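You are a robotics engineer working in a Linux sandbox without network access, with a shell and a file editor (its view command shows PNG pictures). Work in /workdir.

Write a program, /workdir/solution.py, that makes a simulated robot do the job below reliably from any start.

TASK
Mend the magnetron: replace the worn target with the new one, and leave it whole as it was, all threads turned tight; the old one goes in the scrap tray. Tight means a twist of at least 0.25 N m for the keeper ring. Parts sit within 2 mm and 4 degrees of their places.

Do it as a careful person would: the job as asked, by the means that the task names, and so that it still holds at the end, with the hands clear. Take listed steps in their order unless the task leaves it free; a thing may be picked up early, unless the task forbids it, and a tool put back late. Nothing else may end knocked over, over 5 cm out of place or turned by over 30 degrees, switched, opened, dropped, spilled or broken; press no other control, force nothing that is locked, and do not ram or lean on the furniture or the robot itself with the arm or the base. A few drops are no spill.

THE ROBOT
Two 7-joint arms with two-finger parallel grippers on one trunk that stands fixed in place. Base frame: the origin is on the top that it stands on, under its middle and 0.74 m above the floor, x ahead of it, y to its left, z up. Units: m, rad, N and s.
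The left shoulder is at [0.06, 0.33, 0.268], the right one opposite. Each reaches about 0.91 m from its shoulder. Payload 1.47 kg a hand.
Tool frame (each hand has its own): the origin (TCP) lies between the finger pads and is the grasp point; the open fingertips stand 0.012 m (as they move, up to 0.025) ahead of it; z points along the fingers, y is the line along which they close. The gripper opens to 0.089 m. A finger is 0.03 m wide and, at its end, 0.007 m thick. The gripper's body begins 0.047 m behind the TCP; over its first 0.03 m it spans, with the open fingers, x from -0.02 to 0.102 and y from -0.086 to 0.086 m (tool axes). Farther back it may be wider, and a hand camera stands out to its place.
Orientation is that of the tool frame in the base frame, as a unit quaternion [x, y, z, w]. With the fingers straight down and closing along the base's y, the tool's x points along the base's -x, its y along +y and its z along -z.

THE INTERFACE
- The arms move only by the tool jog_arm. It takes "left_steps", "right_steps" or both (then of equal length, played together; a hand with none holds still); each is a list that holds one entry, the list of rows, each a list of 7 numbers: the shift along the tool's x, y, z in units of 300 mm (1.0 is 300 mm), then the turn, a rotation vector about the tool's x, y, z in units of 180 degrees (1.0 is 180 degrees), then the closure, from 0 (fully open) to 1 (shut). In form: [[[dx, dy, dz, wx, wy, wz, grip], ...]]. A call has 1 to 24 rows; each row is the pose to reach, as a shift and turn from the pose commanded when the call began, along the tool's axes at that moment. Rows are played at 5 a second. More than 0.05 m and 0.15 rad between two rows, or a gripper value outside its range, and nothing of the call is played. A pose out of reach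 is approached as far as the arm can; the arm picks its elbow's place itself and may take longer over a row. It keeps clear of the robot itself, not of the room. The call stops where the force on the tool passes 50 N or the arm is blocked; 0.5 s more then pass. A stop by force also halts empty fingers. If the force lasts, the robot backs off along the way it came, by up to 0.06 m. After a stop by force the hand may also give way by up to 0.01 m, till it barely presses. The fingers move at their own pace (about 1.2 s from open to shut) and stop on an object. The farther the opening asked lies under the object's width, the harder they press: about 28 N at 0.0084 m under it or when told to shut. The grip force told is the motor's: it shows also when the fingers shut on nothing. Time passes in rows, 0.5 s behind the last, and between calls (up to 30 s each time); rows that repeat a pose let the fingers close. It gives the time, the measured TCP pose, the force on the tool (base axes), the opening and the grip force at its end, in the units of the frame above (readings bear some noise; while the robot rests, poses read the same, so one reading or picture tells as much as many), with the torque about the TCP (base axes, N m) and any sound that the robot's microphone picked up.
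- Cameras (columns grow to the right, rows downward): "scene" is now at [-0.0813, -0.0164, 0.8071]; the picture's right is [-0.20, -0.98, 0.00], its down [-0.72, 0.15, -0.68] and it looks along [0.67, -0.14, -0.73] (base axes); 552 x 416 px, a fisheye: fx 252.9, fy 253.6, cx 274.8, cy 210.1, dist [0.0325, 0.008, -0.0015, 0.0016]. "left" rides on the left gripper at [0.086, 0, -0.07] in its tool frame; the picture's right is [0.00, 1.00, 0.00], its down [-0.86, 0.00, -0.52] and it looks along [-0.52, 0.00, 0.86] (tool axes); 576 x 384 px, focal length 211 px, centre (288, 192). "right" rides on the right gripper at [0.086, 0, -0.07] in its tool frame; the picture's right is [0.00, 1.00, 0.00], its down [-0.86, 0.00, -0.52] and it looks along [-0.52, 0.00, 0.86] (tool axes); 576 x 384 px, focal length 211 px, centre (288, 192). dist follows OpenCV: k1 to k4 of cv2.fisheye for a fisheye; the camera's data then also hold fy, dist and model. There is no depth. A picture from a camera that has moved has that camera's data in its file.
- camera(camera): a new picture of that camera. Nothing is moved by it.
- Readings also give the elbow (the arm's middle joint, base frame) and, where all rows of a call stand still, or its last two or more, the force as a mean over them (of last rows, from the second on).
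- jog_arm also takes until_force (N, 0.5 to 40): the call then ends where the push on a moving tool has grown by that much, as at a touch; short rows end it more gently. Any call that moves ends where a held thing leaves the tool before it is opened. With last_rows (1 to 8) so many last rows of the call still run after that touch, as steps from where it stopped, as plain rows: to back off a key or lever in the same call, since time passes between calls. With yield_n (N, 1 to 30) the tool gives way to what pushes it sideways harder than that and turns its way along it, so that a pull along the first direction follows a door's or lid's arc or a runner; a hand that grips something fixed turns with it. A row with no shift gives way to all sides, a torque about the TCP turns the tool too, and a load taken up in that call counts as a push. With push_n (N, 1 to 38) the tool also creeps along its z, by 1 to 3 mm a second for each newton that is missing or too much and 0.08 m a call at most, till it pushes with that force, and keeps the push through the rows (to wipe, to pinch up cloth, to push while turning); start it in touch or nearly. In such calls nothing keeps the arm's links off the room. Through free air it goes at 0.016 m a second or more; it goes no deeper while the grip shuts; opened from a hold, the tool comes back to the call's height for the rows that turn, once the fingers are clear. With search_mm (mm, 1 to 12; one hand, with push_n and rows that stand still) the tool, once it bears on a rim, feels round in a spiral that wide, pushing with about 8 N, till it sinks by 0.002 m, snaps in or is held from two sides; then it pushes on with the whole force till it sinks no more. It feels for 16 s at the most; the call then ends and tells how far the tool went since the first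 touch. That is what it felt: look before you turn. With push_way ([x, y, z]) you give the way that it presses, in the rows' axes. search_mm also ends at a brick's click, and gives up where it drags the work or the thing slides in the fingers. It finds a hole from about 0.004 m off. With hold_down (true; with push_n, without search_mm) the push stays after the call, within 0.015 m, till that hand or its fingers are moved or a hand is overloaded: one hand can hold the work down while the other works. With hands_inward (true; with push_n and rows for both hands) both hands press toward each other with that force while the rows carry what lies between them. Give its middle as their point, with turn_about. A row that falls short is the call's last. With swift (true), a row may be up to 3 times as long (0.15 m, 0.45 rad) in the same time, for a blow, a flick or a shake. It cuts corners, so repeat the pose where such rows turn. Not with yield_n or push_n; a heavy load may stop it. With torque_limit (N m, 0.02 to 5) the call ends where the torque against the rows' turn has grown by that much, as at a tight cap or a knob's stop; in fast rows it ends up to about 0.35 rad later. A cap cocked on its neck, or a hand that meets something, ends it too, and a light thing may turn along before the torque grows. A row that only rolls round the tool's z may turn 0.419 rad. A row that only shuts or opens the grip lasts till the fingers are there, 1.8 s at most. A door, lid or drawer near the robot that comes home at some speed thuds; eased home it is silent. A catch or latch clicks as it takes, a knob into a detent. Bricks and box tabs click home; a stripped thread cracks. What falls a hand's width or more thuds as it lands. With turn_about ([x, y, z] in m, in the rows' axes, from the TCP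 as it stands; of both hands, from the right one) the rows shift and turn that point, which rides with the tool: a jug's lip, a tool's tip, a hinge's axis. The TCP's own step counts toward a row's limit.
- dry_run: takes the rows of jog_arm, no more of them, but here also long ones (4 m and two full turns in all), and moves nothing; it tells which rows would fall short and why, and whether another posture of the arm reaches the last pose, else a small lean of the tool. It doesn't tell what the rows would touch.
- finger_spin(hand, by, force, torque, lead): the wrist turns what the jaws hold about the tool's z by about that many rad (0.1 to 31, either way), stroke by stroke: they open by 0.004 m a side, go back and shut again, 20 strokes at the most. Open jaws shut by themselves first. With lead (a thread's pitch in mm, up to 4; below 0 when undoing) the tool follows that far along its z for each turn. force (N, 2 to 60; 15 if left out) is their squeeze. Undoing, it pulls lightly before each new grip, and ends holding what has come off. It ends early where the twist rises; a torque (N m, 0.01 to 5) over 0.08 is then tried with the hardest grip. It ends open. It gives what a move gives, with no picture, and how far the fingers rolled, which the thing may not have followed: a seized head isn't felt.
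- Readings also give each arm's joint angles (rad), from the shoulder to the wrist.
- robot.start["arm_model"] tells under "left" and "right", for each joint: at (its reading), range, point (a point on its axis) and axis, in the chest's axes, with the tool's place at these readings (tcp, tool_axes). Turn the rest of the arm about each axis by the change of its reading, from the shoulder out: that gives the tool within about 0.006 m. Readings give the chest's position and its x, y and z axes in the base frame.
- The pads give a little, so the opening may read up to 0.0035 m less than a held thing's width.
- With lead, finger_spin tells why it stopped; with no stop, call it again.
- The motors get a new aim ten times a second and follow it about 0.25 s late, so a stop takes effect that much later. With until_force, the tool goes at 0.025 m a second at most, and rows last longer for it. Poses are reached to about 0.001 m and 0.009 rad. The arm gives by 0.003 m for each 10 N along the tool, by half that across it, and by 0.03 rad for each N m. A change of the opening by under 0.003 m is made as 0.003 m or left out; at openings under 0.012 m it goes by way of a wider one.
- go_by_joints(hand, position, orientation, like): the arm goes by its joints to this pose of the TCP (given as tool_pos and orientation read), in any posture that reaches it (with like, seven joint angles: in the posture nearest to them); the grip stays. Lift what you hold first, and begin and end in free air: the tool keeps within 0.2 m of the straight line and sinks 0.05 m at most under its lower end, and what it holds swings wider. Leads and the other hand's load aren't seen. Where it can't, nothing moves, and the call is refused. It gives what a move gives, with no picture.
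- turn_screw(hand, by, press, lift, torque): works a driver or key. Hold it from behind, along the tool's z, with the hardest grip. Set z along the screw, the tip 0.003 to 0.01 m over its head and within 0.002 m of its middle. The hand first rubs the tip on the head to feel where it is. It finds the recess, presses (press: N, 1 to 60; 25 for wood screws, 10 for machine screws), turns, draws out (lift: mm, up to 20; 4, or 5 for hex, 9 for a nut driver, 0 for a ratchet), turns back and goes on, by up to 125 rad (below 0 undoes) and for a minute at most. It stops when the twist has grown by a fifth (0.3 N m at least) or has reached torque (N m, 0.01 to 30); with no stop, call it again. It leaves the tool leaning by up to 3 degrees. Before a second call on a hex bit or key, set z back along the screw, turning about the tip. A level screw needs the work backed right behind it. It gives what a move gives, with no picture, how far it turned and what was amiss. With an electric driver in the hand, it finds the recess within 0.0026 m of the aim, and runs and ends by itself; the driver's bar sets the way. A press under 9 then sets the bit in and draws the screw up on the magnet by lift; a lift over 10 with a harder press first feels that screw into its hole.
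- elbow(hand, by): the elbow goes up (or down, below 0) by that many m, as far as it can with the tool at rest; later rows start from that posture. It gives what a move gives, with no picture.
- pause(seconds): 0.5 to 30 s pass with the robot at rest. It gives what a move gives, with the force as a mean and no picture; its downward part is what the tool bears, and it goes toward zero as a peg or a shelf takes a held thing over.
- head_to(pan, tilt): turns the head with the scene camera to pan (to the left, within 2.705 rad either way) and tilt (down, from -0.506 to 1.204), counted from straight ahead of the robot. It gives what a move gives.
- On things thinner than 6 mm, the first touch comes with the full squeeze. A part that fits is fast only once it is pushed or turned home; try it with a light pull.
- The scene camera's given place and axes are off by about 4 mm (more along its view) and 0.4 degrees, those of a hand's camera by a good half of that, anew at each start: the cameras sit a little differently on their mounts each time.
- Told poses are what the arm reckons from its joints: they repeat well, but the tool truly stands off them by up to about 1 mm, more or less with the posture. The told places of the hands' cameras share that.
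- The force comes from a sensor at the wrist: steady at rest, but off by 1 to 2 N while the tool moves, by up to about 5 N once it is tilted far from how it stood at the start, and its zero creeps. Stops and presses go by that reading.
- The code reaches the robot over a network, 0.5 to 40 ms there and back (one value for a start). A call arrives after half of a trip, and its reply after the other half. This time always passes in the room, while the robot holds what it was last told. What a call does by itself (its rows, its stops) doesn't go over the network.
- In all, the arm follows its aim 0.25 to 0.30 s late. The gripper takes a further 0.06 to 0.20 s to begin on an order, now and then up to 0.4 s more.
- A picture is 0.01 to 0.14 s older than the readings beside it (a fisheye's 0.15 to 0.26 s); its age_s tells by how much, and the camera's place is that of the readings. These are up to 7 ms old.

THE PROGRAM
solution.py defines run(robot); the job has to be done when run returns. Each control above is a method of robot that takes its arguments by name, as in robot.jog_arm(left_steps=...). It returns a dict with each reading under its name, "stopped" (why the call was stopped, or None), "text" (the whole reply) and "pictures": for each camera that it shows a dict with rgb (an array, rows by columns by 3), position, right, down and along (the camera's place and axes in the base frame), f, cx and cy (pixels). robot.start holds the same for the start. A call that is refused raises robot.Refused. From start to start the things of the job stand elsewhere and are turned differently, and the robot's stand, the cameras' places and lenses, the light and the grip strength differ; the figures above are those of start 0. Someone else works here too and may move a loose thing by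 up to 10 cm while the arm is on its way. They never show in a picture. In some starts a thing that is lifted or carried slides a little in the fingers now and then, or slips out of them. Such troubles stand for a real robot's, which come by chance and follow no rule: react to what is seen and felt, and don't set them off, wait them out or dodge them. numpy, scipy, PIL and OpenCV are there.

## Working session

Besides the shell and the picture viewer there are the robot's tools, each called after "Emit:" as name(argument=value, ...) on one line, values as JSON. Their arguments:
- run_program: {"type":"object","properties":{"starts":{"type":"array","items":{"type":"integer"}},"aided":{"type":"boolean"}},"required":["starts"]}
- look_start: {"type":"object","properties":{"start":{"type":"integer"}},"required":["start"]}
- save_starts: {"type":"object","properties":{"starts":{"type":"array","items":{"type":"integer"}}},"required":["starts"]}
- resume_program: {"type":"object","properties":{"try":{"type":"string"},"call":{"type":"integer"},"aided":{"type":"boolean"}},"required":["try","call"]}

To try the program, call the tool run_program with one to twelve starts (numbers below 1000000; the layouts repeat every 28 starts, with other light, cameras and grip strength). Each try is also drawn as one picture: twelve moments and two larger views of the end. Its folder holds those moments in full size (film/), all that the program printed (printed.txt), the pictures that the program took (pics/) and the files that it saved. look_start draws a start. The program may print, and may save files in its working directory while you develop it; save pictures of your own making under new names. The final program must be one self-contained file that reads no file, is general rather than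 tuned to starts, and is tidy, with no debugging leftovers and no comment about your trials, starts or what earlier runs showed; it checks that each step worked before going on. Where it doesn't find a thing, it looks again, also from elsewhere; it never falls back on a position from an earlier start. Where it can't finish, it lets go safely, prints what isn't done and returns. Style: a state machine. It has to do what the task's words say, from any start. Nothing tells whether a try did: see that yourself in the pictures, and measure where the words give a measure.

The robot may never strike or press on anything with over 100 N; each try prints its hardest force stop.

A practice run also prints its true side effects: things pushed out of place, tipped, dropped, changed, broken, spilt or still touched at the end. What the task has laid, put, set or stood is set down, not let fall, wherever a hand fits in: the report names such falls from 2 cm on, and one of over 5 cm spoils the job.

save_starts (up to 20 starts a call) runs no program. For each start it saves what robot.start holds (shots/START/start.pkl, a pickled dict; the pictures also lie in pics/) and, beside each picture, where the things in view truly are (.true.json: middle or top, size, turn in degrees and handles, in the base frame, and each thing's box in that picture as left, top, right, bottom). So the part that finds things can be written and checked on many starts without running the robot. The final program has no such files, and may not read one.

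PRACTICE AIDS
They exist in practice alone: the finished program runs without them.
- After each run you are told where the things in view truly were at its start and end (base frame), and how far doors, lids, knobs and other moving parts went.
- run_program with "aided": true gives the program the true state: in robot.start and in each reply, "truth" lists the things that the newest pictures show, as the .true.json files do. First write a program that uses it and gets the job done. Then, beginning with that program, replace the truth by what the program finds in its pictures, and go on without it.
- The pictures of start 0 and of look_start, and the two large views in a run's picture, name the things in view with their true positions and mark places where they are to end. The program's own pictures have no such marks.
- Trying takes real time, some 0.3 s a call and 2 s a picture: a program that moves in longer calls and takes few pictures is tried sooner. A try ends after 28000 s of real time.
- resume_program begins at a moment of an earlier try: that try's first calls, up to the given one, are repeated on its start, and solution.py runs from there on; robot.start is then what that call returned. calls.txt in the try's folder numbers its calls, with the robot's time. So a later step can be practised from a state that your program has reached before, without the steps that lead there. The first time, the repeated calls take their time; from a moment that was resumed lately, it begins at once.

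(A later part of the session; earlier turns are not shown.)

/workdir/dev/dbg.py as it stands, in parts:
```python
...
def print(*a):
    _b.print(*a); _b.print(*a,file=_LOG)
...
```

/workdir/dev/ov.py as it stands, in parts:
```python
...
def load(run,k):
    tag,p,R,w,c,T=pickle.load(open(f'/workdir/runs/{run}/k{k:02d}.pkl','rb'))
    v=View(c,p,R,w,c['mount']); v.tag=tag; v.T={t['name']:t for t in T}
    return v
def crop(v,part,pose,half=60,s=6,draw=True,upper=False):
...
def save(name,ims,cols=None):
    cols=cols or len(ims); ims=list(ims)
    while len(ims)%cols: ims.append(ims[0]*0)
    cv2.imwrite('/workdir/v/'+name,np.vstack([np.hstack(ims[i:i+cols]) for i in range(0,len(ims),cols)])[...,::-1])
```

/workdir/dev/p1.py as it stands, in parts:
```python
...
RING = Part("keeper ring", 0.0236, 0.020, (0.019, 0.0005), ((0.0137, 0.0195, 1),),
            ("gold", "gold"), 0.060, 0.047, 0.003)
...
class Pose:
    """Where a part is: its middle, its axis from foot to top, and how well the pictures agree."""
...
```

```bash
cd /workdir && cat dev/p2.py
```

```text
# ------------------------------------------------------------------------------------- motion

FULL_OPENING = 0.089
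SHOULDER = np.array([0.06, -0.33, 0.268])
WORK_POSTURE = [-1.5, -0.35, 1.5, 1.9, 0.35, 1.25, 1.3]
WORK_YAW = np.pi / 2            # the fingers close along x, and the camera is on the right
YAWS = WORK_YAW + np.arange(-9, 31) * 0.1       # what the wrist covers in the working posture
LEANS = np.radians(np.arange(-25, 61, 5))       # at which the gripper's body clears the board
TRAVEL_HEIGHT = 0.14            # of the TCP, at which the fingertips clear the whole kit
LEFT_LIMIT = 0.0                # the leaflet stands beyond this


class Trouble(Exception):
    """A step didn't go as it should."""


def attitude(yaw, lean=0.0):
    """An attitude is a level rotation vector (x, y) that follows a yaw (z) of the downward tool.
    This one leans about the line along which the fingers close, with the camera's side up."""
    return np.array([-lean * np.sin(yaw), lean * np.cos(yaw), yaw])


def tool_axes(stance):
    return rotation(stance * [1, 1, 0]) @ rotation(stance * UP) @ np.diag([-1.0, 1.0, -1.0])


def within_reach(tcp, tool):
    """Whether the wrist, 0.247 m behind the TCP and 0.076 m aside, is near enough to the shoulder."""
    x, y, z = (SHOULDER - tcp) @ tool
    return np.hypot(np.hypot(x, y) - 0.076, z + 0.247) < 0.638


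def reaching(tcp, yaw):
    """The attitude at this yaw that leans outward just enough for the arm to reach the place."""
    about = unit(np.cross(tcp - SHOULDER, UP))
    options = [angle * about + yaw * UP for angle in np.radians(np.arange(0, 46, 3))]
    return next((option for option in options if within_reach(tcp, tool_axes(option))), options[-1])


class Hand:
    """One arm, moved in the base frame. It raises Trouble when it is stopped or loses its load."""

    def __init__(self, robot, side):
        self.robot, self.side = robot, side
        self.attitude = self.aim = attitude(0.0)        # as measured, and as last asked for
        self.load = None
        self.read(robot.start)
        self.closure = max(0.0, 1 - self.opening / FULL_OPENING)

    @property
    def yaw(self):
        return self.attitude[2]

    def read(self, reply):
        self.tcp = np.array(reply[self.side + "_tool_pos"])
        self.axes = Rotation.from_quat(reply[self.side + "_orientation"]).as_matrix()
        self.opening = reply[self.side + "_width"]
        self.force = np.array(reply[self.side + "_wrist_force"])
        self.twist = reply[self.side + "_moment"][2]
        self.stopped = reply.get("stopped")
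        lean = unit(np.cross(self.axes[:, 2], UP)) * np.arccos(np.clip(-self.axes[2, 2], -1, 1))
        closing = rotation(-lean) @ self.axes[:, 1]
        turned = np.arctan2(-closing[0], closing[1]) - self.yaw
        self.attitude = lean + (self.yaw + (turned + np.pi) % (2 * np.pi) - np.pi) * UP
        if self.load and self.opening < self.load.width - 0.006:
            name, self.load = self.load.name, None
            raise Trouble(f"the {name} has left the fingers")

    def row(self, position, stance):
        turn = Rotation.from_matrix(self.axes.T @ tool_axes(stance)).as_rotvec()
        return [*((position - self.tcp) @ self.axes / 0.3), *(turn / np.pi)]

    def jog(self, rows, **options):
        rows = [[*map(float, row), self.closure] for row in rows]
        self.read(self.robot.jog_arm(**{self.side + "_steps": [rows]}, **options))

    def stay(self, rows=1, **options):
        self.jog([[0] * 6] * rows, **options)

    def rest(self):
        self.read(self.robot.pause(seconds=0.5))

    def move(self, goal, stance=None, step=0.04, exact=True, **options):
        """Goes in a straight line. With until_force, returns whether it ended at a touch."""
        goal = np.array(goal, float)
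        self.aim = self.aim if stance is None else stance
        for _ in range(8):
            shift, turn = goal - self.tcp, self.aim - self.attitude
            count = 1 + int(max(np.linalg.norm(shift) / step, np.linalg.norm(turn) / 0.12))
            shares = np.arange(1, min(count, 21) + 1) / count
            self.jog([self.row(self.tcp + share * shift, self.attitude + share * turn)
                      for share in shares], **options)
            if self.stopped and "until_force" in options:
                return True
            if self.stopped or shares[-1] == 1:
                break
        short = np.linalg.norm(goal - self.tcp) > 0.005 or np.linalg.norm(self.aim - self.attitude) > 0.1
        if exact and (self.stopped or short):
            raise Trouble(f"the hand didn't get to {np.round(goal, 3)}")
        return False

    def to_height(self, z, **options):
        return self.move([*self.tcp[:2], z], **options)

    def travel(self, goal, stance=None):
        """Goes to a place over the kit, rising first; without an attitude, as near as it can."""
        if self.tcp[2] < TRAVEL_HEIGHT - 0.01:
            self.to_height(TRAVEL_HEIGHT)
        if stance is None:
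            self.move(goal, reaching(np.array(goal), WORK_YAW), exact=False)
        else:
            self.move(goal, stance)

    def align(self, goal):
        """Settles over the goal. The arm ignores tiny steps, so each comes with a small bob."""
        self.move(goal)
        for _ in range(6):
            if np.linalg.norm((goal - self.tcp)[:2]) < 0.0003:
                break
            self.jog([self.row(goal + 0.0016 * UP, self.aim), self.row(goal, self.aim)])

    def roll(self, angle, step, **options):
        """Turns the downward tool about its axis, clockwise from above for a positive angle."""
        count = int(np.ceil(abs(angle) / step))
        self.jog([[0, 0, 0, 0, 0, angle * k / count / np.pi] for k in range(1, count + 1)], **options)
        self.aim = attitude(self.yaw)

    def open(self, opening):
        self.load = None
        self.closure = max(0.0, 1 - opening / FULL_OPENING)
        self.stay()

    def close_on(self, part):
        self.closure = 1.0
        self.stay()
        if abs(self.opening - part.width) > 0.003:
            raise Trouble(f"the fingers closed to {self.opening:.3f} m, not on the {part.name}")
        self.load = part


def hand_points(opening):
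    """Points on the fingers, the gripper's body and the wrist, in the tool frame."""
    finger = [(0, 0), (0.007, 0), (0.012, 0.02), (0.022, 0.035), (0.035, 0.055)]
    fingers = [[x, side * (opening / 2 + out), tip_length(opening) - back]
               for x in (-0.015, 0, 0.015) for side in (-1, 1) for out, back in finger]
    body = grid(np.linspace(-0.02, 0.102, 8), np.linspace(-0.086, 0.086, 10), [-0.047, -0.077])
    wrist = grid([-0.05], np.linspace(-0.06, 0.06, 7), np.arange(-0.3, -0.08, 0.02))
    return np.vstack([fingers, body, wrist])


@dataclass
class Block:
    """An upright obstacle: a box, grown all round by a radius. A hollow one is only its walls."""
    middle: np.ndarray
    top: float
    half: tuple = (0.0, 0.0)
    turn: float = 0.0
    radius: float = 0.0
    hollow: bool = False

    def distance(self, points):
        level = (points[:, :2] - self.middle[:2]) @ rotation(self.turn * UP)[:2, :2]
        beyond = np.abs(level) - self.half
        aside = np.linalg.norm(np.maximum(beyond, 0), axis=1) + np.minimum(beyond.max(1), 0)
        aside = np.abs(aside) - 0.003 if self.hollow else aside - self.radius
        return np.maximum(aside, points[:, 2] - self.top).min()


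def grip_point(part, pose, tool):
    """Where the TCP has to be for the pads to bear on the part's wall and clear its support."""
    tip = pose.middle + (part.bite + 0.006 - part.height / 2) * pose.axis + 0.006 * tool[:, 2]
    floor = max(pose.middle[2] - part.depth(pose.axis), BOARD * (pose.tilt > 0))
    tip[2] = max(tip[2], floor + 0.003 + 0.015 * abs(tool[2, 0]))
    return tip - tip_length(part.width) * tool[:, 2]


def righting_lean(axis):
    """The lean that would stand a held part upright, given its axis in the tool frame."""
    return np.arctan2(axis[0], -axis[2])


# ------------------------------------------------------------------------------------ the job

TIGHT = 0.25                    # N m that the keeper ring needs
THREAD_START = 0.0645           # height of the ring's foot as the thread takes
STROKE = 3.1                    # of the wrist on the ring, upward from the lowest yaw
GAP = 0.013                     # by which the fingers open wider than a part
TRIES_PER_STEP = 10
SURVEY_PLACES = [(0.56, -0.24), (0.70, -0.22), (0.42, -0.22), (0.56, -0.10), (0.70, -0.10), (0.36, -0.10)]
FIELD = (np.arange(0.15, 0.95, 0.003), np.arange(-0.42, 0.06, 0.003))
PARKING = [(-0.22, 0.01), (-0.16, 0.08), (-0.14, -0.03), (-0.21, -0.07), (-0.12, 0.15),
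           (-0.21, 0.15), (0.0, 0.15), (0.13, -0.06), (0.13, 0.06)]     # from the magnetron
LIES_ON = {COVER: SHIELD, SHIELD: RING, RING: NEW, NEW: SEAT, WORN: SEAT}


class Goal(Enum):
    BOARD = "on the board"
    TRAY = "in the scrap tray"
    MAGNETRON = "on the magnetron"


PLAN = [(COVER, Goal.BOARD), (SHIELD, Goal.BOARD), (RING, Goal.BOARD), (WORN, Goal.TRAY),
        (NEW, Goal.MAGNETRON), (RING, Goal.MAGNETRON), (SHIELD, Goal.MAGNETRON), (COVER, Goal.MAGNETRON)]


class State(Enum):
    PREPARE = auto()
    SURVEY = auto()
    SIGHT = auto()
    LOCATE = auto()
    GRIP = auto()
    UNSCREW = auto()
    LIFT = auto()
    PARK = auto()
    DISCARD = auto()
    INSERT = auto()
    SCREW = auto()
    TIGHTEN = auto()
    RECOVER = auto()
    FINISH = auto()
    DONE = auto()


class Job:
    """The state machine. Each state is a method of the same name that returns the next state."""

    def __init__(self, robot):
        self.robot = robot
        self.hand = Hand(robot, "right")
        camera = robot.start["pictures"]["right"]["position"]
        self.mount = np.array([*((camera - self.hand.tcp) @ self.hand.axes), 0, 0, 0])
        self.plan = list(PLAN)
        self.tries = 0
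        self.axis = self.heading = self.home = self.tray = None
        self.poses = {}         # where the parts that aren't fitted were last seen
        self.held = None        # the held part's pose in the tool frame
        self.felt_home = False  # the hand has felt the part go home on the magnetron

    def run(self):
        state = State.PREPARE
        while state is not State.DONE:
            try:
                state = getattr(self, state.name.lower())()
            except (Trouble, self.robot.Refused) as trouble:
                print(f"{state.name}: {trouble}")
                state = self.after_trouble(state)
        for part, goal in self.plan:
            print(f"Not done: the {part.name} is still to be put {goal.value}.")
        if not self.plan:
            print("The target is replaced and the magnetron is whole again.")

    def after_trouble(self, state):
        self.tries += 1
        if state is State.FINISH:
            return State.DONE
        if self.tries > TRIES_PER_STEP + 2 * bool(self.hand.load):
            return State.FINISH
        if state in (State.PREPARE, State.SURVEY):
            return state
        if self.hand.load and state not in (State.UNSCREW, State.SCREW, State.TIGHTEN):
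            return State.PARK
        return State.RECOVER

    @property
    def part(self):
        return self.plan[0][0]

    @property
    def goal(self):
        return self.plan[0][1]

    # ---- seeing

    def look(self):
        self.hand.rest()
        picture = self.robot.camera(camera="right")["pictures"]["right"]
        return View(picture, self.hand.tcp, self.hand.axes, self.hand.opening, self.mount)

    def look_at(self, place, ahead, height=TRAVEL_HEIGHT):
        """A view with the TCP that far beyond the place; the camera is 86 mm short of the TCP."""
        self.hand.travel([max(place[0], 0.26), min(place[1] + ahead, LEFT_LIMIT), height])
        return self.look()

    def look_around(self, near=None):
        """Yields views of the whole bench, beginning over the given place."""
        places = SURVEY_PLACES
        if near is not None:
            places = sorted([near, *places], key=lambda p: np.hypot(p[0] - near[0], p[1] - near[1]))
        for place in places:
            yield self.look_at(place, 0.0, 0.26)

    def fitted_pose(self, part):
        return Pose(np.array([*self.axis, part.fitted + part.height / 2]))

    def off_axis(self, pose):
        return np.linalg.norm(pose.middle[:2] - self.axis)

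    def inspect(self, part, guess):
        """Looks closely, from two sides, for the part near the guess. Returns its pose or None."""
        views = [self.look_at(guess.middle, 0.07), self.look_at(guess.middle, -0.015)]
        x, y, z = guess.middle
        around = steps(x, 0.014, 0.002), steps(y, 0.014, 0.002)
        raised = z > 0.055
        pose = match(part, views, grid(*around, steps(z, 0.004, 0.004)), [UP], raised)
        if pose.quality < 0.72 or not raised and part in (WORN, NEW):
            highest = 0.1 if self.off_axis(guess) < 0.06 else 0.03
            heights = np.arange(part.height / 2, highest + part.radius, 0.004)
            other = match(part, views, grid(*around, heights), leaning_axes(0, 15, 30))
            pose = max(pose, other, key=lambda p: p.quality)
        taken = any(np.linalg.norm(pose.middle - known.middle) < 0.008
                    for other, known in self.poses.items() if other is not part)
        return pose if pose.quality > 0.6 and not taken else None

    def find(self, part, guess):
        """Finds the part: where it should be, else near there, else anywhere on the bench."""
        if guess and (pose := self.inspect(part, guess)):
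            return pose
        middles = grid(*FIELD, np.array([BOARD, part.fitted]) + part.height / 2)
        for view in self.look_around(guess and guess.middle):
            for guess in candidates(part, view, middles):
                if pose := self.inspect(part, guess):
                    return pose
                middles = middles[np.linalg.norm(middles - guess.middle, axis=1) > 0.012]
        self.tries += 3
        raise Trouble(f"can't find the {part.name}")

    def locate_tray(self):
        for tray in chain([self.tray], map(find_tray, self.look_around())):
            for _ in range(3):
                if tray is None:
                    break
                before, tray = tray, find_tray(self.look_at(tray.middle, 0.04, 0.19))
                if tray and tray.whole and np.linalg.norm(tray.middle - before.middle) < 0.02:
                    self.tray = tray
                    return
        raise Trouble("can't find the scrap tray")

    def note_axis(self, pose):
        self.axis = pose.middle[:2] if self.off_axis(pose) > 0.0015 else (self.axis + pose.middle[:2]) / 2

    def settled(self, pose):
        """The pose, made exact where it is within the camera's error of a resting place."""
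        if pose.tilt > 8:
            return pose
        x, y, foot = pose.middle - self.part.height / 2 * UP
        foot = next((z for z in (self.part.fitted, BOARD, 0.0) if abs(foot - z) < 0.0028), foot)
< truncated lines 349-363 >
...ok(), self.hand
        middles = self.held.middle + grid(steps(0, 0.008, 0.0016), [0], steps(0.003, 0.008, 0.0016))
        axes = [rotation(angle * hand.axes[:, 1]) @ UP for angle in np.radians(steps(0, 36, 6))]
        pose = match(self.part, [view], hand.tcp + middles @ hand.axes.T, axes)
        if pose.quality < 0.5:
            raise Trouble(f"can't make out the {self.part.name} in the fingers")
        gripped = hand.tcp + hand.axes @ self.held.middle
        slide = pose.middle - gripped
        if pose.tilt > (7 if self.part is NEW else 4) or abs(slide[2]) > 0.002 or np.linalg.norm(slide) > 0.005:
            raise Trouble(f"the {self.part.name} has shifted in the fingers")
        pose = refine(self.part, [view], Pose(gripped + slide * [1, 1, 0]), level=True)
        self.held.middle[0] = (pose.middle - hand.tcp) @ hand.axes[:, 0]

    # ---- room to work

    def stack_top(self):
        base = LIES_ON[self.part]
        return base.fitted + base.height

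    def obstacles(self):
        pipes = self.axis + rotation(self.heading * UP)[:2, 1] * 0.035
        blocks = [Block(self.axis, PLATE_TOP, (PLATE_HALF, PLATE_HALF), self.heading),
                  Block(pipes, 0.037, (0.019, 0.019), self.heading),
                  Block(self.axis, self.stack_top(), radius=0.029),
                  Block(self.tray.middle, TRAY_RIM, TRAY_HALF, self.tray.turn, hollow=True),
                  Block(self.home + BOARD_OFFSET, BOARD - 0.003, BOARD_HALF),
                  Block(np.array([self.home[0], LEFT_LIMIT + 0.36]), 0.3, (1.0, 0.3))]
        return blocks + [Block(pose.middle, pose.middle[2] + part.depth(pose.axis), radius=part.radius)
                         for part, pose in self.poses.items() if part is not self.part]

    def room(self, blocks, tcp, tool):
        """How far the opened hand keeps from things, up to 6 mm; below 0 if it is out of reach."""
        if not all(within_reach(np.array([*tcp[:2], z]), tool) for z in (tcp[2], TRAVEL_HEIGHT)):
            return -1.0
        points = tcp + hand_points(self.part.width + GAP) @ tool.T
        return min(0.006, *(block.distance(points) for block in blocks))

    def grip_attitude(self, pose):
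        """The attitude with room for the hand that closes square to the part's axis, lets the part
        be stood upright, and is otherwise nearest to the usual one."""
        blocks = self.obstacles()

        def merit(option):
            tool = tool_axes(attitude(*option))
            axis = pose.axis @ tool
            lean = righting_lean(axis)
            left_over = abs(lean - np.clip(lean, LEANS[0], LEANS[-1])) * (self.goal is not Goal.TRAY)
            return (self.room(blocks, grip_point(self.part, pose, tool), tool) - 0.05 * abs(axis[1])
                    - 0.004 * left_over - 0.003 * abs(option[1]) - 0.0003 * abs(option[0] - WORK_YAW))

        return attitude(*max(grid(YAWS, LEANS), key=merit))

    def parking(self):
        """A free place on the board, and an attitude that stands the held part upright there."""
        blocks = self.obstacles()
        lean = np.clip(righting_lean(self.held.axis), LEANS[0], LEANS[-1])
        places = list(self.home + np.roll(PARKING, -(self.tries // 3), 0))

        def merit(option):
            place, stance = places[int(option[0])], attitude(option[1], lean)
            around = min(block.distance(np.array([[*place, BOARD]])) for block in blocks
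                         if block.top > BOARD)
            return (self.room(blocks, self.tcp_for(place, BOARD, stance), tool_axes(stance))
                    + min(around, 0.045) - 0.0001 * (option[0] + abs(option[1] - WORK_YAW)))

        index, yaw = max(grid(range(len(places)), YAWS[::3]), key=merit)
        return places[int(index)], attitude(yaw, lean)

    # ---- handling

    def tcp_for(self, place, floor, stance=None):
        """Where the TCP has to be for the held part to stand at this place on this floor."""
        tool = tool_axes(self.hand.aim if stance is None else stance)
        return np.array([*place, floor + self.part.depth(tool @ self.held.axis)]) - tool @ self.held.middle

    def foot_height(self):
        return self.hand.tcp[2] - self.tcp_for(self.axis, 0.0)[2]

    def carry(self, place, stance):
        """Takes the held part over the place, high enough to clear the magnetron."""
        hand, floor = self.hand, self.stack_top() + 0.016
        if self.foot_height() < floor - 0.002:
            hand.to_height(self.tcp_for(place, floor)[2], step=0.012)
        hand.move(self.tcp_for(place, floor, stance), stance, step=0.02)

    def lower_onto(self, place, floor):
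        """Lowers the held part till it touches, then lets go of it."""
        hand = self.hand
        hand.move(self.tcp_for(place, floor + 0.016), step=0.02)
        if not hand.move(self.tcp_for(place, floor - 0.014), step=0.002, until_force=3):
            raise Trouble(f"felt nothing under the {self.part.name}")
        self.release()

    def release(self):
        hand = self.hand
        self.poses[self.part], self.held = Pose(hand.tcp + hand.axes @ self.held.middle), None
        hand.open(self.part.width + GAP)
        hand.to_height(hand.tcp[2] + 0.012, step=0.006)

    def regrip_ring(self, yaw, foot):
        hand = self.hand
        hand.open(RING.width + GAP)
        goal = np.array([*self.axis, foot + RING.bite + tip_length(RING.width)])
        hand.move(goal, attitude(yaw))
        hand.align(goal)
        hand.close_on(RING)
        self.held.middle = np.array([0, 0, hand.tcp[2] - foot - RING.height / 2])

    # ---- states

    def prepare(self):
        """Takes the left hand out of the way and brings the right arm into its working posture."""
        left, hand = Hand(self.robot, "left"), self.hand
        left.to_height(0.40)
        left.move([0.50, 0.18, 0.40])
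        hand.attitude = hand.aim = attitude(WORK_YAW)
        hand.read(self.robot.go_by_joints(
            hand="right", position=[*SURVEY_PLACES[0], 0.30], like=WORK_POSTURE,
            orientation=Rotation.from_matrix(tool_axes(hand.aim)).as_quat().tolist()))
        hand.open(FULL_OPENING)
        return State.SURVEY

    def survey(self):
        """Finds the magnetron by its cover and calibrates the camera on it; then the rest."""
        middles = grid(*FIELD, [COVER.fitted + COVER.height / 2])
        for wide in self.look_around():
            found = candidates(COVER, wide, middles)
            if found and found[0].quality > 0.45:
                break
        else:
            raise Trouble("can't find the magnetron")
        views, place = [wide], found[0].middle * [1, 1, 0]
        for yaw, ahead, z in ((WORK_YAW, 0.0, 0.24), (WORK_YAW, 0.07, 0.14), (0.6, 0.0, 0.135),
                              (0.6, 0.06, 0.135), (2.4, 0.0, 0.135), (2.4, 0.06, 0.135),
                              (4.2, 0.06, 0.135), (4.2, 0.0, 0.135), (WORK_YAW, 0.0, 0.135)):
            self.hand.move(place - ahead * tool_axes(attitude(yaw))[:, 0] + z * UP, attitude(yaw))
            views.append(self.look())
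        mount, pose, error = calibrate(views, self.mount, found[0])
        if error > 0.8:
            raise Trouble("the views of the cover don't agree")
        self.mount = mount
        self.axis = self.home = pose.middle[:2]
        self.heading = find_heading(views, self.axis)
        self.locate_tray()
        self.poses[NEW] = self.find(NEW, None)
        self.tries = 0
        return State.SIGHT

    def sight(self):
        """Looks at the place that the part is to go to, while the hand is still empty."""
        if self.goal is Goal.TRAY:
            self.locate_tray()
        elif self.goal is Goal.MAGNETRON and self.tries and self.off_axis(self.poses[self.part]) > 0.06:
            base = LIES_ON[self.part]
            self.note_axis(self.find(base, self.fitted_pose(base)))
        return State.LOCATE

    def locate(self):
        """Finds the part. If it is at its goal the next step begins, else it is fetched."""
        part, untouched = self.part, self.part not in self.poses
        pose = self.poses[part] = self.find(part, self.poses.get(part) or self.fitted_pose(part))
        done = self.at_goal(pose)
        if untouched and pose.middle[2] > 0.055 or done and self.goal is Goal.MAGNETRON:
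            self.note_axis(pose)
        if not done:
            self.tries += 1
            return State.GRIP if self.tries <= TRIES_PER_STEP else State.FINISH
        if self.goal is Goal.MAGNETRON:
            del self.poses[part]
        self.plan.pop(0)
        self.tries, self.felt_home = 0, False
        return State.SIGHT if self.plan else State.FINISH

    def grip(self):
        hand, part = self.hand, self.part
        pose = self.settled(self.poses[part])
        mounted = self.off_axis(pose) < 0.008 and pose.middle[2] > 0.055
        if mounted and self.off_axis(pose) < 0.002:
            pose.middle[:2] = self.axis
        stance = attitude(WORK_YAW) if mounted else self.grip_attitude(pose)
        tool = tool_axes(stance)
        goal = grip_point(part, pose, tool)
        self.felt_home = False
        hand.open(part.width + GAP)
        hand.travel([*goal[:2], TRAVEL_HEIGHT], stance)
        hand.align(goal + (2 * part.depth(pose.axis) - part.bite + 0.008) * UP)
        if hand.move(goal, step=0.004, until_force=4):
            hand.to_height(hand.tcp[2] + 0.0025)
            if hand.tcp[2] - goal[2] > part.height - part.bite - 0.002:
                raise Trouble(f"the fingers met something above the {part.name}")
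        hand.close_on(part)
        self.held = Pose((pose.middle - hand.tcp) @ tool * [1, 0, 1], unit(pose.axis @ tool * [1, 0, 1]))
        return State.UNSCREW if part is RING and mounted and pose.tilt == 0 else State.LIFT

    def unscrew(self):
        """Undoes the ring stroke by stroke, pressing down so that the magnetron doesn't turn along,
        and pulls lightly after each stroke to feel whether it is off."""
        hand, foot = self.hand, min(self.foot_height(), THREAD_START)
        for stroke in range(12):
            before = hand.tcp[2]
            hand.stay(4, push_n=6, push_way=[0, 0, -1])
            if hand.tcp[2] - before > 0.003:
                return State.LIFT
            self.regrip_ring(YAWS[0], foot)
            if stroke == 0:
                hand.roll(-0.5, 0.1, push_n=12)
            hand.roll(hand.yaw - YAWS[0] - STROKE, 0.3, push_n=5, torque_limit=0.2)
            foot = min(foot + THREAD_PITCH * (hand.yaw - YAWS[0]) / (2 * np.pi), THREAD_START)
        raise Trouble("the keeper ring doesn't come off")

    def lift(self):
        """Draws the part out gently. Only one that is held straight goes on to the magnetron."""
        self.hand.to_height(self.hand.tcp[2] + 0.006, step=0.002)
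        if self.goal is Goal.TRAY:
            return State.DISCARD
        straight = abs(righting_lean(self.held.axis)) < 0.02
        return State.INSERT if straight and self.goal is Goal.MAGNETRON else State.PARK

    def park(self):
        """Stands the part on the board."""
        place, stance = self.parking()
        self.carry(place, stance)
        self.lower_onto(place, BOARD)
        return State.LOCATE if self.goal is Goal.BOARD else State.SIGHT

    def discard(self):
        """Lays the part in the scrap tray, once the tray's floor is seen under it."""
        place = self.tray.middle
        self.carry(place, reaching(np.array([*place, TRAVEL_HEIGHT]), WORK_YAW))
        view = self.look()
        pixels = view.project(grid(*(steps(c, 0.03, 0.005) for c in place), [TRAY_FLOOR])[None])
        if view.sample(view.mask("gold"), pixels).sum() < 0.85 * view.sample(view.clear, pixels).sum():
            raise Trouble("the scrap tray isn't where it was")
        self.lower_onto(place, TRAY_FLOOR)
        return State.LOCATE

    def insert(self):
        """Lowers the part into its place, feeling for it if it stops on a rim."""
        hand, part = self.hand, self.part
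        self.carry(self.axis, attitude(WORK_YAW))
        self.measure_hold()
        home = THREAD_START if part is RING else part.fitted
        hand.align(self.tcp_for(self.axis, self.stack_top() + 0.005))
        if not hand.move(self.tcp_for(self.axis, home - 0.005), step=0.002, until_force=3):
            raise Trouble(f"felt nothing under the {part.name}")
        if self.foot_height() > home + 0.001:
            hand.stay(4, push_n=5, search_mm=3)
        if self.foot_height() > home + 0.001:
            raise Trouble(f"the {part.name} doesn't go into its place")
        if part is RING:
            return State.SCREW
        self.release()
        self.felt_home = True
        return State.LOCATE

    def screw(self):
        """Runs the ring down its thread, to a little short of its seat."""
        hand, foot, start = self.hand, THREAD_START, YAWS[0] + STROKE
        while foot > RING.fitted + 0.0002:
            self.regrip_ring(start, foot)
            angle = min(STROKE, (foot - RING.fitted) / THREAD_PITCH * 2 * np.pi - 0.4)
            hand.roll(angle, 0.25, push_n=5, torque_limit=0.2)
            foot -= THREAD_PITCH * (start - hand.yaw) / (2 * np.pi)
            if hand.stopped and foot < RING.fitted + 0.001:
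                break
            if hand.stopped:
                raise Trouble("the keeper ring doesn't run down its thread")
        return State.TIGHTEN

    def tighten(self):
        """Turns in small steps till the wrist keeps reading a twist well over the one asked for."""
        hand = self.hand
        for grip in range(6):
            self.regrip_ring(2.8, RING.fitted)
            twists = [0.0]
            while hand.yaw > 1.6 and len(twists) < 40:
                hand.roll(0.04 if twists[-1] > 0.1 else 0.07, 0.07, **({"push_n": 6} if grip > 1 else {}))
                twists.append(hand.twist)
                if min(twists[-2:]) > 1.35 * TIGHT:
                    self.release()
                    self.felt_home = True
                    return State.LOCATE
        raise Trouble("the keeper ring doesn't get tight")

    def recover(self):
        """Opens the hand, and notes that a part that it has had is to be looked for under it."""
        hand, part = self.hand, self.part
        if self.held:
            pose = self.poses[part] = Pose(hand.tcp + hand.axes @ self.held.middle)
            pose.middle[2] = (part.fitted if self.off_axis(pose) < 0.02 else BOARD) + part.height / 2
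            self.held = None
        if hand.closure == 1:
            hand.open(max(hand.opening, part.width) + GAP)
        return State.SIGHT

    def finish(self):
        """Sets down what may still be in the hand, and takes the hand clear."""
        hand = self.hand
        if hand.load:
            hand.to_height(BOARD, step=0.003, until_force=3)
            self.release()
        hand.travel([*hand.tcp[:2], 0.25])
        return State.DONE


def run(robot):
    Job(robot).run()
```

```bash
cd /workdir && cat dev/dbg.py dev/ov.py dev/sm.py dev/t21.py
```

```text
# ======== development wrapper ========
import pickle as _pk, time as _time
np.set_printoptions(precision=4,suppress=True,linewidth=200)
_S={'n':0,'t':0,'truth':{},'call':0,'what':''}
_LOG=open('log.txt','w',buffering=1)
import builtins as _b
def print(*a):
    _b.print(*a); _b.print(*a,file=_LOG)
_read=Hand.read
def _r(self,reply):
    _S['t']=reply.get('time',_S['t']); s=self.side
    _b.print(f"  [{_S['t']:.1f}] {_S['what']} p={reply[s+'_tool_pos']} w={reply[s+'_width']} F={reply[s+'_wrist_force']} M={reply[s+'_moment']} q7={reply[s+'_joint angles'][6]} {(reply.get('stopped') or '')[:130]}",file=_LOG); _S['what']=''
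    _read(self,reply)
Hand.read=_r
_jog=Hand.jog
def _j(self,rows,**o):
    _S['what']=f"jog{len(rows)} c={self.closure:.2f} {o or ''}"; _jog(self,rows,**o)
Hand.jog=_j
def _look(self):
    self.hand.rest(); rep=self.robot.camera(camera='right'); pic=rep['pictures']['right']; _S['n']+=1
    for t in rep.get('truth',[]): _S['truth'][t['name']]=t
    _pk.dump((_S.get('state','')+' '+(self.part.name if self.plan else ''),self.hand.tcp,self.hand.axes,self.hand.opening,dict(pic,mount=self.mount),rep.get('truth',[])),open(f"k{_S['n']:02d}.pkl",'wb'))
    return View(pic,self.hand.tcp,self.hand.axes,self.hand.opening,self.mount)
Job.look=_look
def _cmp(part,p):
    T=_S['truth'].get(part.name)
    return f"{part.name} {np.round(p.middle,4)} tilt {p.tilt:.0f} q {p.quality:.2f}"+(f" | err {np.round((p.middle-T['centre'])*1e3,1)} tilt {T['tilt']}" if T else '')
_match=match
def match(part,views,middles,axes,*a):
    t=_time.process_time(); p=_match(part,views,middles,axes,*a)
    if _S.get('incal') is None: _b.print(f"@   k{_S['n']} match[{len(axes)}] {_cmp(part,p)} {_time.process_time()-t:.1f}s",file=_LOG)
    return p
_cal=calibrate
def calibrate(v,m,p):
    _S['incal']=1; r=_cal(v,m,p); del _S['incal']; _b.print('@   calib',np.round((r[0]-m)*1e3,1),r[1].middle,'err %.2f'%r[2],file=_LOG); return r
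for _st in State:
    if _st is State.DONE: continue
    def _w(f,name):
        def g(self):
            _S['state']=name
            _b.print(f"@ {name.lower()} {self.part.name if self.plan else ''} t={_S['t']:.0f} tries {self.tries}",file=_LOG)
            return f(self)
        return g
    setattr(Job,_st.name.lower(),_w(getattr(Job,_st.name.lower()),_st.name))
_rel=Job.release
def _release(self):
    _b.print(f"@   release foot {self.foot_height():.4f} held {np.round(self.held.middle*1e3,1)} F {self.hand.force} Mz {self.hand.twist} att {np.round(self.hand.attitude,2)}",file=_LOG); _rel(self)
Job.release=_release
import sys,runpy,pickle,numpy as np,cv2
sys.path.insert(0,'/workdir/dev')
G={}
exec(open('/workdir/dev/p1.py').read()+open('/workdir/dev/p2.py').read(),G)
globals().update({k:v for k,v in G.items() if not k.startswith('__')})
np.set_printoptions(precision=4,suppress=True,linewidth=200)
def load(run,k):
    tag,p,R,w,c,T=pickle.load(open(f'/workdir/runs/{run}/k{k:02d}.pkl','rb'))
    v=View(c,p,R,w,c['mount']); v.tag=tag; v.T={t['name']:t for t in T}
    return v
def crop(v,part,pose,half=60,s=6,draw=True,upper=False):
    c=np.round(v.project(pose.middle)).astype(int)
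    x0,y0=max(c[0]-half,0),max(c[1]-half,0)
    im=np.zeros((2*half,2*half,3),np.uint8); r=v.rgb[y0:y0+2*half,x0:x0+2*half]; im[:r.shape[0],:r.shape[1]]=r
    im=cv2.resize(im,None,fx=s,fy=s,interpolation=cv2.INTER_CUBIC)
    if draw:
        pts,px,n,vis=(a[0] for a in outline(part,v,pose.middle[None],pose.axis,64,upper))
        for q in px[vis]: cv2.circle(im,tuple(np.round((q-[x0,y0]+.5)*s).astype(int).tolist()),1,(0,255,255),-1)
    return im
def save(name,ims,cols=None):
    cols=cols or len(ims); ims=list(ims)
    while len(ims)%cols: ims.append(ims[0]*0)
    cv2.imwrite('/workdir/v/'+name,np.vstack([np.hstack(ims[i:i+cols]) for i in range(0,len(ims),cols)])[...,::-1])
import sys,re,glob
for f in sorted(glob.glob(f'/workdir/runs/{sys.argv[1]}_*/log.txt')):
    L=open(f).read().split('\n'); o=[]; state=''; tw=[]; srch=[]; feet=[]
    for i,l in enumerate(L):
        if l.startswith('@ ') and not l.startswith('@  '): state=' '.join(l.split()[1:3])
        if state.startswith('tighten') and 'jog1 c=1.00' in l: tw.append(float(re.search(r'M=\[.*?,.*?,(.*?)\]',l).group(1)))
        if 'search_mm' in l: srch.append(state.split()[1])
        if l.startswith('@   release') and state.startswith('insert'): feet.append(l.split()[3])
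        if re.match(r'[A-Z_]+:',l):
            p=re.search(r'p=(\[.*?\])',L[i-1]); o.append('   '+l[:70]+' '+state.split()[-1]+' '+(p.group(1) if p else ''))
            if 'left the' in l:
                nxt=[m for m in L[i:] if m.startswith('@   k') and 'err' in m and l.split()[3] in m][:1]
                o.append('      '+(nxt[0].split('|')[1] if nxt else ''))
    print(f.split('/')[-2],'search',srch,'feet',*feet,'twist',len(tw),tw[-5:]); 
    for x in o: print(x)
from ov import *
import re,glob
P={p.name:p for p in (COVER,SHIELD,RING,NEW,WORN)}
for run in sys.argv[1:]:
  for f in sorted(glob.glob(f'/workdir/runs/{run}_*/log.txt')):
    L=open(f).read().split('\n'); r=f.split('/')[-2]; est=None
    for i,l in enumerate(L):
        m=re.match(r'@   k(\d+) match\[\d+\] (.*?) \[(.*?)\]',l)
        if l.startswith('@ lift'): gp=np.array(eval(re.search(r'p=(\[.*?\])',L[i-1]).group(1))); ge=est
        if l.startswith('@ ') and not l.startswith('@  '): state=l.split()[1]
        if m:
            est=np.array(m.group(3).split(),float)
            if state=='insert':
                part=P[m.group(2)]; v=load(r,int(m.group(1)))
                hz=gp[2]-BOARD-part.height/2
                mid=np.array([*est[:2],v.tcp[2]-hz])
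                p=refine(part,[v],Pose(mid),False,True)
                T=np.array(v.T[part.name]['centre']) if part.name in v.T else mid*np.nan
                f=lambda q:np.round((q-v.tcp)[:2]*1e3,1)
                print(r,part.name[:6],'geo',np.round((ge-gp)[:2]*1e3,1),'free',f(est),'dz %.1f'%((est[2]-mid[2])*1e3),'level',f(p.middle),'q %.2f'%p.quality,'true',f(T),'dz %.1f'%((T[2]-mid[2])*1e3))
```

```bash
cd /workdir && sed -n 340,372p dev/p2.py; cat dev/p1.py dev/p2.py dev/dbg.py > solution.py; cat dev/e32.py | head -50; ls start0/pics v | head -80
```

```text
    def note_axis(self, pose):
        self.axis = pose.middle[:2] if self.off_axis(pose) > 0.0015 else (self.axis + pose.middle[:2]) / 2

    def settled(self, pose):
        """The pose, made exact where it is within the camera's error of a resting place."""
        if pose.tilt > 8:
            return pose
        x, y, foot = pose.middle - self.part.height / 2 * UP
        foot = next((z for z in (self.part.fitted, BOARD, 0.0) if abs(foot - z) < 0.0028), foot)
        return Pose(np.array([x, y, foot + self.part.height / 2]))

    def at_goal(self, pose):
        if self.goal is Goal.MAGNETRON:
            off = pose.middle - self.fitted_pose(self.part).middle
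            return self.felt_home and np.linalg.norm(off) < 0.0035 and pose.tilt < 7
        if self.goal is Goal.TRAY:
            off = (pose.middle[:2] - self.tray.middle) @ rotation(self.tray.turn * UP)[:2, :2]
            return all(np.abs(off) + 0.012 < TRAY_HALF) and pose.middle[2] < TRAY_RIM - 0.006
        resting = pose.tilt < 8 and pose.middle[2] - self.part.height / 2 < BOARD + 0.003
        return resting and self.off_axis(pose) > 0.11

    def measure_hold(self):
        """Checks that the part is still held as it was gripped, and corrects for a small slide."""
        view, hand = self.look(), self.hand
        middles = self.held.middle + grid(steps(0, 0.008, 0.0016), [0], steps(0.003, 0.008, 0.0016))
        axes = [rotation(angle * hand.axes[:, 1]) @ UP for angle in np.radians(steps(0, 36, 6))]
        pose = match(self.part, [view], hand.tcp + middles @ hand.axes.T, axes)
        if pose.quality < 0.5:
            raise Trouble(f"can't make out the {self.part.name} in the fingers")
        gripped = hand.tcp + hand.axes @ self.held.middle
        slide = pose.middle - gripped
        if pose.tilt > (7 if self.part is NEW else 4) or abs(slide[2]) > 0.002 or np.linalg.norm(slide) > 0.005:
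            raise Trouble(f"the {self.part.name} has shifted in the fingers")

import random
def _carry(self,place,stance):
    hand,floor=self.hand,self.stack_top()+0.016
    if self.goal is Goal.MAGNETRON and abs(righting_lean(self.held.axis))>0.02: return _oldcarry(self,place,stance)
    hand.to_height(self.tcp_for(place,floor)[2],step=0.012)
    rnd=random.Random(int(self.mount[3]*1e7)+len(self.plan))
    d=rnd.uniform(0.012,0.06)
    if self.goal is Goal.MAGNETRON:
        way=unit(self.axis-hand.tcp[:2]); at=self.axis-d*way
    else:
        way=unit(place-self.axis); at=self.axis+d*way
    hand.move([*(at-0.04*way),hand.tcp[2]],attitude(WORK_YAW),step=0.02)
    p=hand.tcp.copy()
    rows=[[*map(float,hand.row(p+np.array([*way,0])*0.02*k,hand.aim)),1.0 if k<2 else 1-(self.part.width+0.004)/FULL_OPENING] for k in range(1,6)]
    hand.load=None; hand.closure=rows[-1][-1]; self.held=None
    hand.read(self.robot.jog_arm(right_steps=[rows]))
    hand.open(FULL_OPENING)
    _S['truth'].pop(self.part.name,None)
    self.look_at(at,0.0,0.26)
    T=_S['truth'].get(self.part.name)
    if T:
        self.look_at(T['centre'],0.07); self.look_at(T['centre'],-0.015); T=_S['truth'].get(self.part.name)
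        self.poses[self.part]=Pose(np.array(T['centre']))
        print(f"DROP {self.part.name[:6]} d={d*1e3:.0f} k{_S['n']} at",np.round(np.array(T['centre'])-[*self.axis,0],3),'tilt',T['tilt'])
    else: print('DROP',self.part.name,'unseen')
    last=self.part is NEW
    self.plan.pop(0); self.tries=0
    if last: self.plan.clear(); self.tries=99
    raise Trouble('x')
_oldcarry=Job.carry
Job.carry=_carry
start0/pics:
000_left.json
000_left.png
000_right.json
000_right.png
000_scene.json
000_scene.png

v:
a.png
b.png
c.png
s0.png
s2.png
s22.png
s9.png
```

View /workdir/start0/pics/000_scene.png

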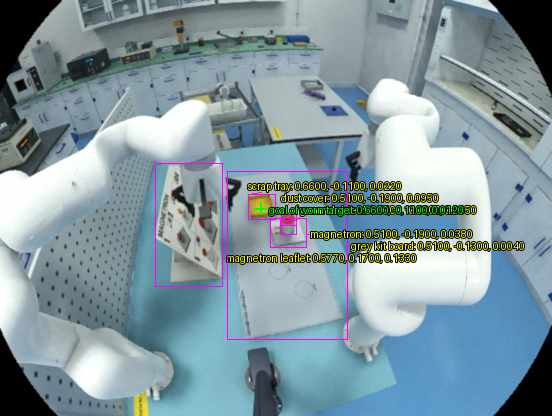

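```bash
cd /workdir/dev && python3 sm.py 027 && cat > t23.py <<'E'
from ov import *
ims=[]
for run,k,name in [('027_start12',54,'ground shield'),('027_start12',57,'ground shield'),('027_start12',58,'ground shield'),('027_start27',28,'keeper ring'),('027_start27',29,'keeper ring'),('027_start27',30,'keeper ring'),('026_start7',19,'dust cover'),('026_start7',20,'dust cover'),('026_start11',19,'dust cover'),('026_start11',20,'dust cover'),('027_start10',37,'new target'),('027_start10',38,'new target')]:
    v=load(run,k); T=v.T.get(name); print(run,k,v.tag,v.tcp,T if k in(54,19) else T and T['centre'])
    ims.append(crop(v,RING,Pose(np.array(T['centre'])),50,4,False))
save('a.png',ims,4)
E
python3 t23.py
```

```text
027_start0 search ['new', 'keeper'] feet 0.0642 0.0419 0.0820 twist 15 [0.09, 0.16, 0.27, 0.45, 0.59]
027_start10 search ['new'] feet 0.0642 0.0638 0.0420 0.0821 twist 15 [0.17, 0.19, 0.33, 0.47, 0.62]
   INSERT: the new target has shifted in the fingers new 
   GRIP: the fingers met something above the keeper ring keeper [0.3691, -0.2208, 0.0518]
027_start12 search ['new'] feet 0.0643 twist 10 [0.06, 0.08, 0.18, 0.38, 0.39]
   INSERT: the ground shield has left the fingers ground [0.4163, -0.1436, 0.1393]
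       err [  -9.9 -196.    -8. ] tilt 91 0.1s
   LOCATE: can't find the ground shield ground 
   LOCATE: can't find the ground shield ground 
   LOCATE: can't find the ground shield ground 
027_start14 search ['new', 'keeper'] feet 0.0636 0.0419 0.0820 twist 11 [0.02, 0.19, 0.09, 0.38, 0.47]
027_start17 search ['keeper'] feet 0.0643 0.0417 0.0817 twist 11 [0.06, 0.13, 0.32, 0.42, 0.53]
027_start19 search ['new', 'keeper', 'ground'] feet 0.0642 0.0420 0.0821 twist 12 [0.11, 0.25, 0.31, 0.48, 0.53]
   PARK: the new target has left the fingers new [0.7558, -0.1596, 0.1134]
       err [-0.5  0.5 -1.4] tilt 0 0.1s
   INSERT: the ground shield doesn't go into its place ground [0.5074, -0.1909, 0.0875]
027_start27 search ['new'] feet 0.0642 twist 0 []
   PARK: the keeper ring has left the fingers keeper [0.4328, -0.2068, 0.1182]
       err [ 34.8 -17.7   7.9] tilt 180 0.0s
   INSERT: the keeper ring has shifted in the fingers keeper 
   INSERT: the keeper ring has shifted in the fingers keeper 
   INSERT: the keeper ring has shifted in the fingers keeper 
   INSERT: the keeper ring has shifted in the fingers keeper 
   INSERT: the keeper ring has shifted in the fingers keeper 
027_start3 search [] feet 0.0642 0.0418 0.0819 twist 11 [0.02, 0.12, 0.19, 0.35, 0.56]
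027_start5 search ['new'] feet 0.0640 0.0420 0.0821 twist 10 [0.03, 0.1, 0.08, 0.5, 0.59]
   GRIP: the fingers closed to 0.000 m, not on the keeper ring keeper [0.4209, -0.2203, 0.0342]
027_start7 search [] feet 0.0638 0.0423 0.0824 twist 10 [-0.01, -0.08, -0.06, 0.39, 0.56]
027_start12 54 LOCATE ground shield [ 0.4164 -0.1437  0.2596] {'name': 'ground shield', 'centre': [0.426, 0.038, 0.035], 'size': [0.058, 0.058, 0.046], 'yaw': 95.0, 'tilt': 91, 'foot_top_z': [-0.005, 0.076]}
027_start12 57 LOCATE ground shield [0.4325 0.0003 0.1402] [0.426, 0.038, 0.035]
027_start12 58 LOCATE ground shield [0.4312 0.     0.1405] [0.426, 0.038, 0.035]
027_start27 28 LOCATE keeper ring [ 0.4327 -0.2065  0.2599] [0.385, -0.208, 0.018]
027_start27 29 LOCATE keeper ring [ 0.3875 -0.1394  0.1397] [0.385, -0.208, 0.018]
027_start27 30 LOCATE keeper ring [ 0.3867 -0.2241  0.14  ] [0.385, -0.208, 0.018]
026_start7 19 PARK dust cover [ 0.3748 -0.014   0.1404] {'name': 'dust cover', 'centre': [0.383, -0.094, 0.024], 'size': [0.056, 0.056, 0.025], 'yaw': 5.0, 'tilt': 138, 'foot_top_z': [-0.012, 0.059]}
026_start7 20 PARK dust cover [ 0.3762 -0.0982  0.1404] [0.383, -0.094, 0.024]
026_start11 19 PARK dust cover [ 0.437  -0.109   0.1402] {'name': 'dust cover', 'centre': [0.437, -0.179, 0.021], 'size': [0.056, 0.056, 0.025], 'yaw': -173.0, 'tilt': 180, 'foot_top_z': [0.008, 0.033]}
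026_start11 20 PARK dust cover [ 0.4371 -0.1932  0.1401] [0.437, -0.179, 0.021]
027_start10 37 LOCATE new target [ 0.5083 -0.1204  0.1401] [0.509, -0.19, 0.071]
027_start10 38 LOCATE new target [ 0.5086 -0.2062  0.1399] [0.509, -0.19, 0.071]
```

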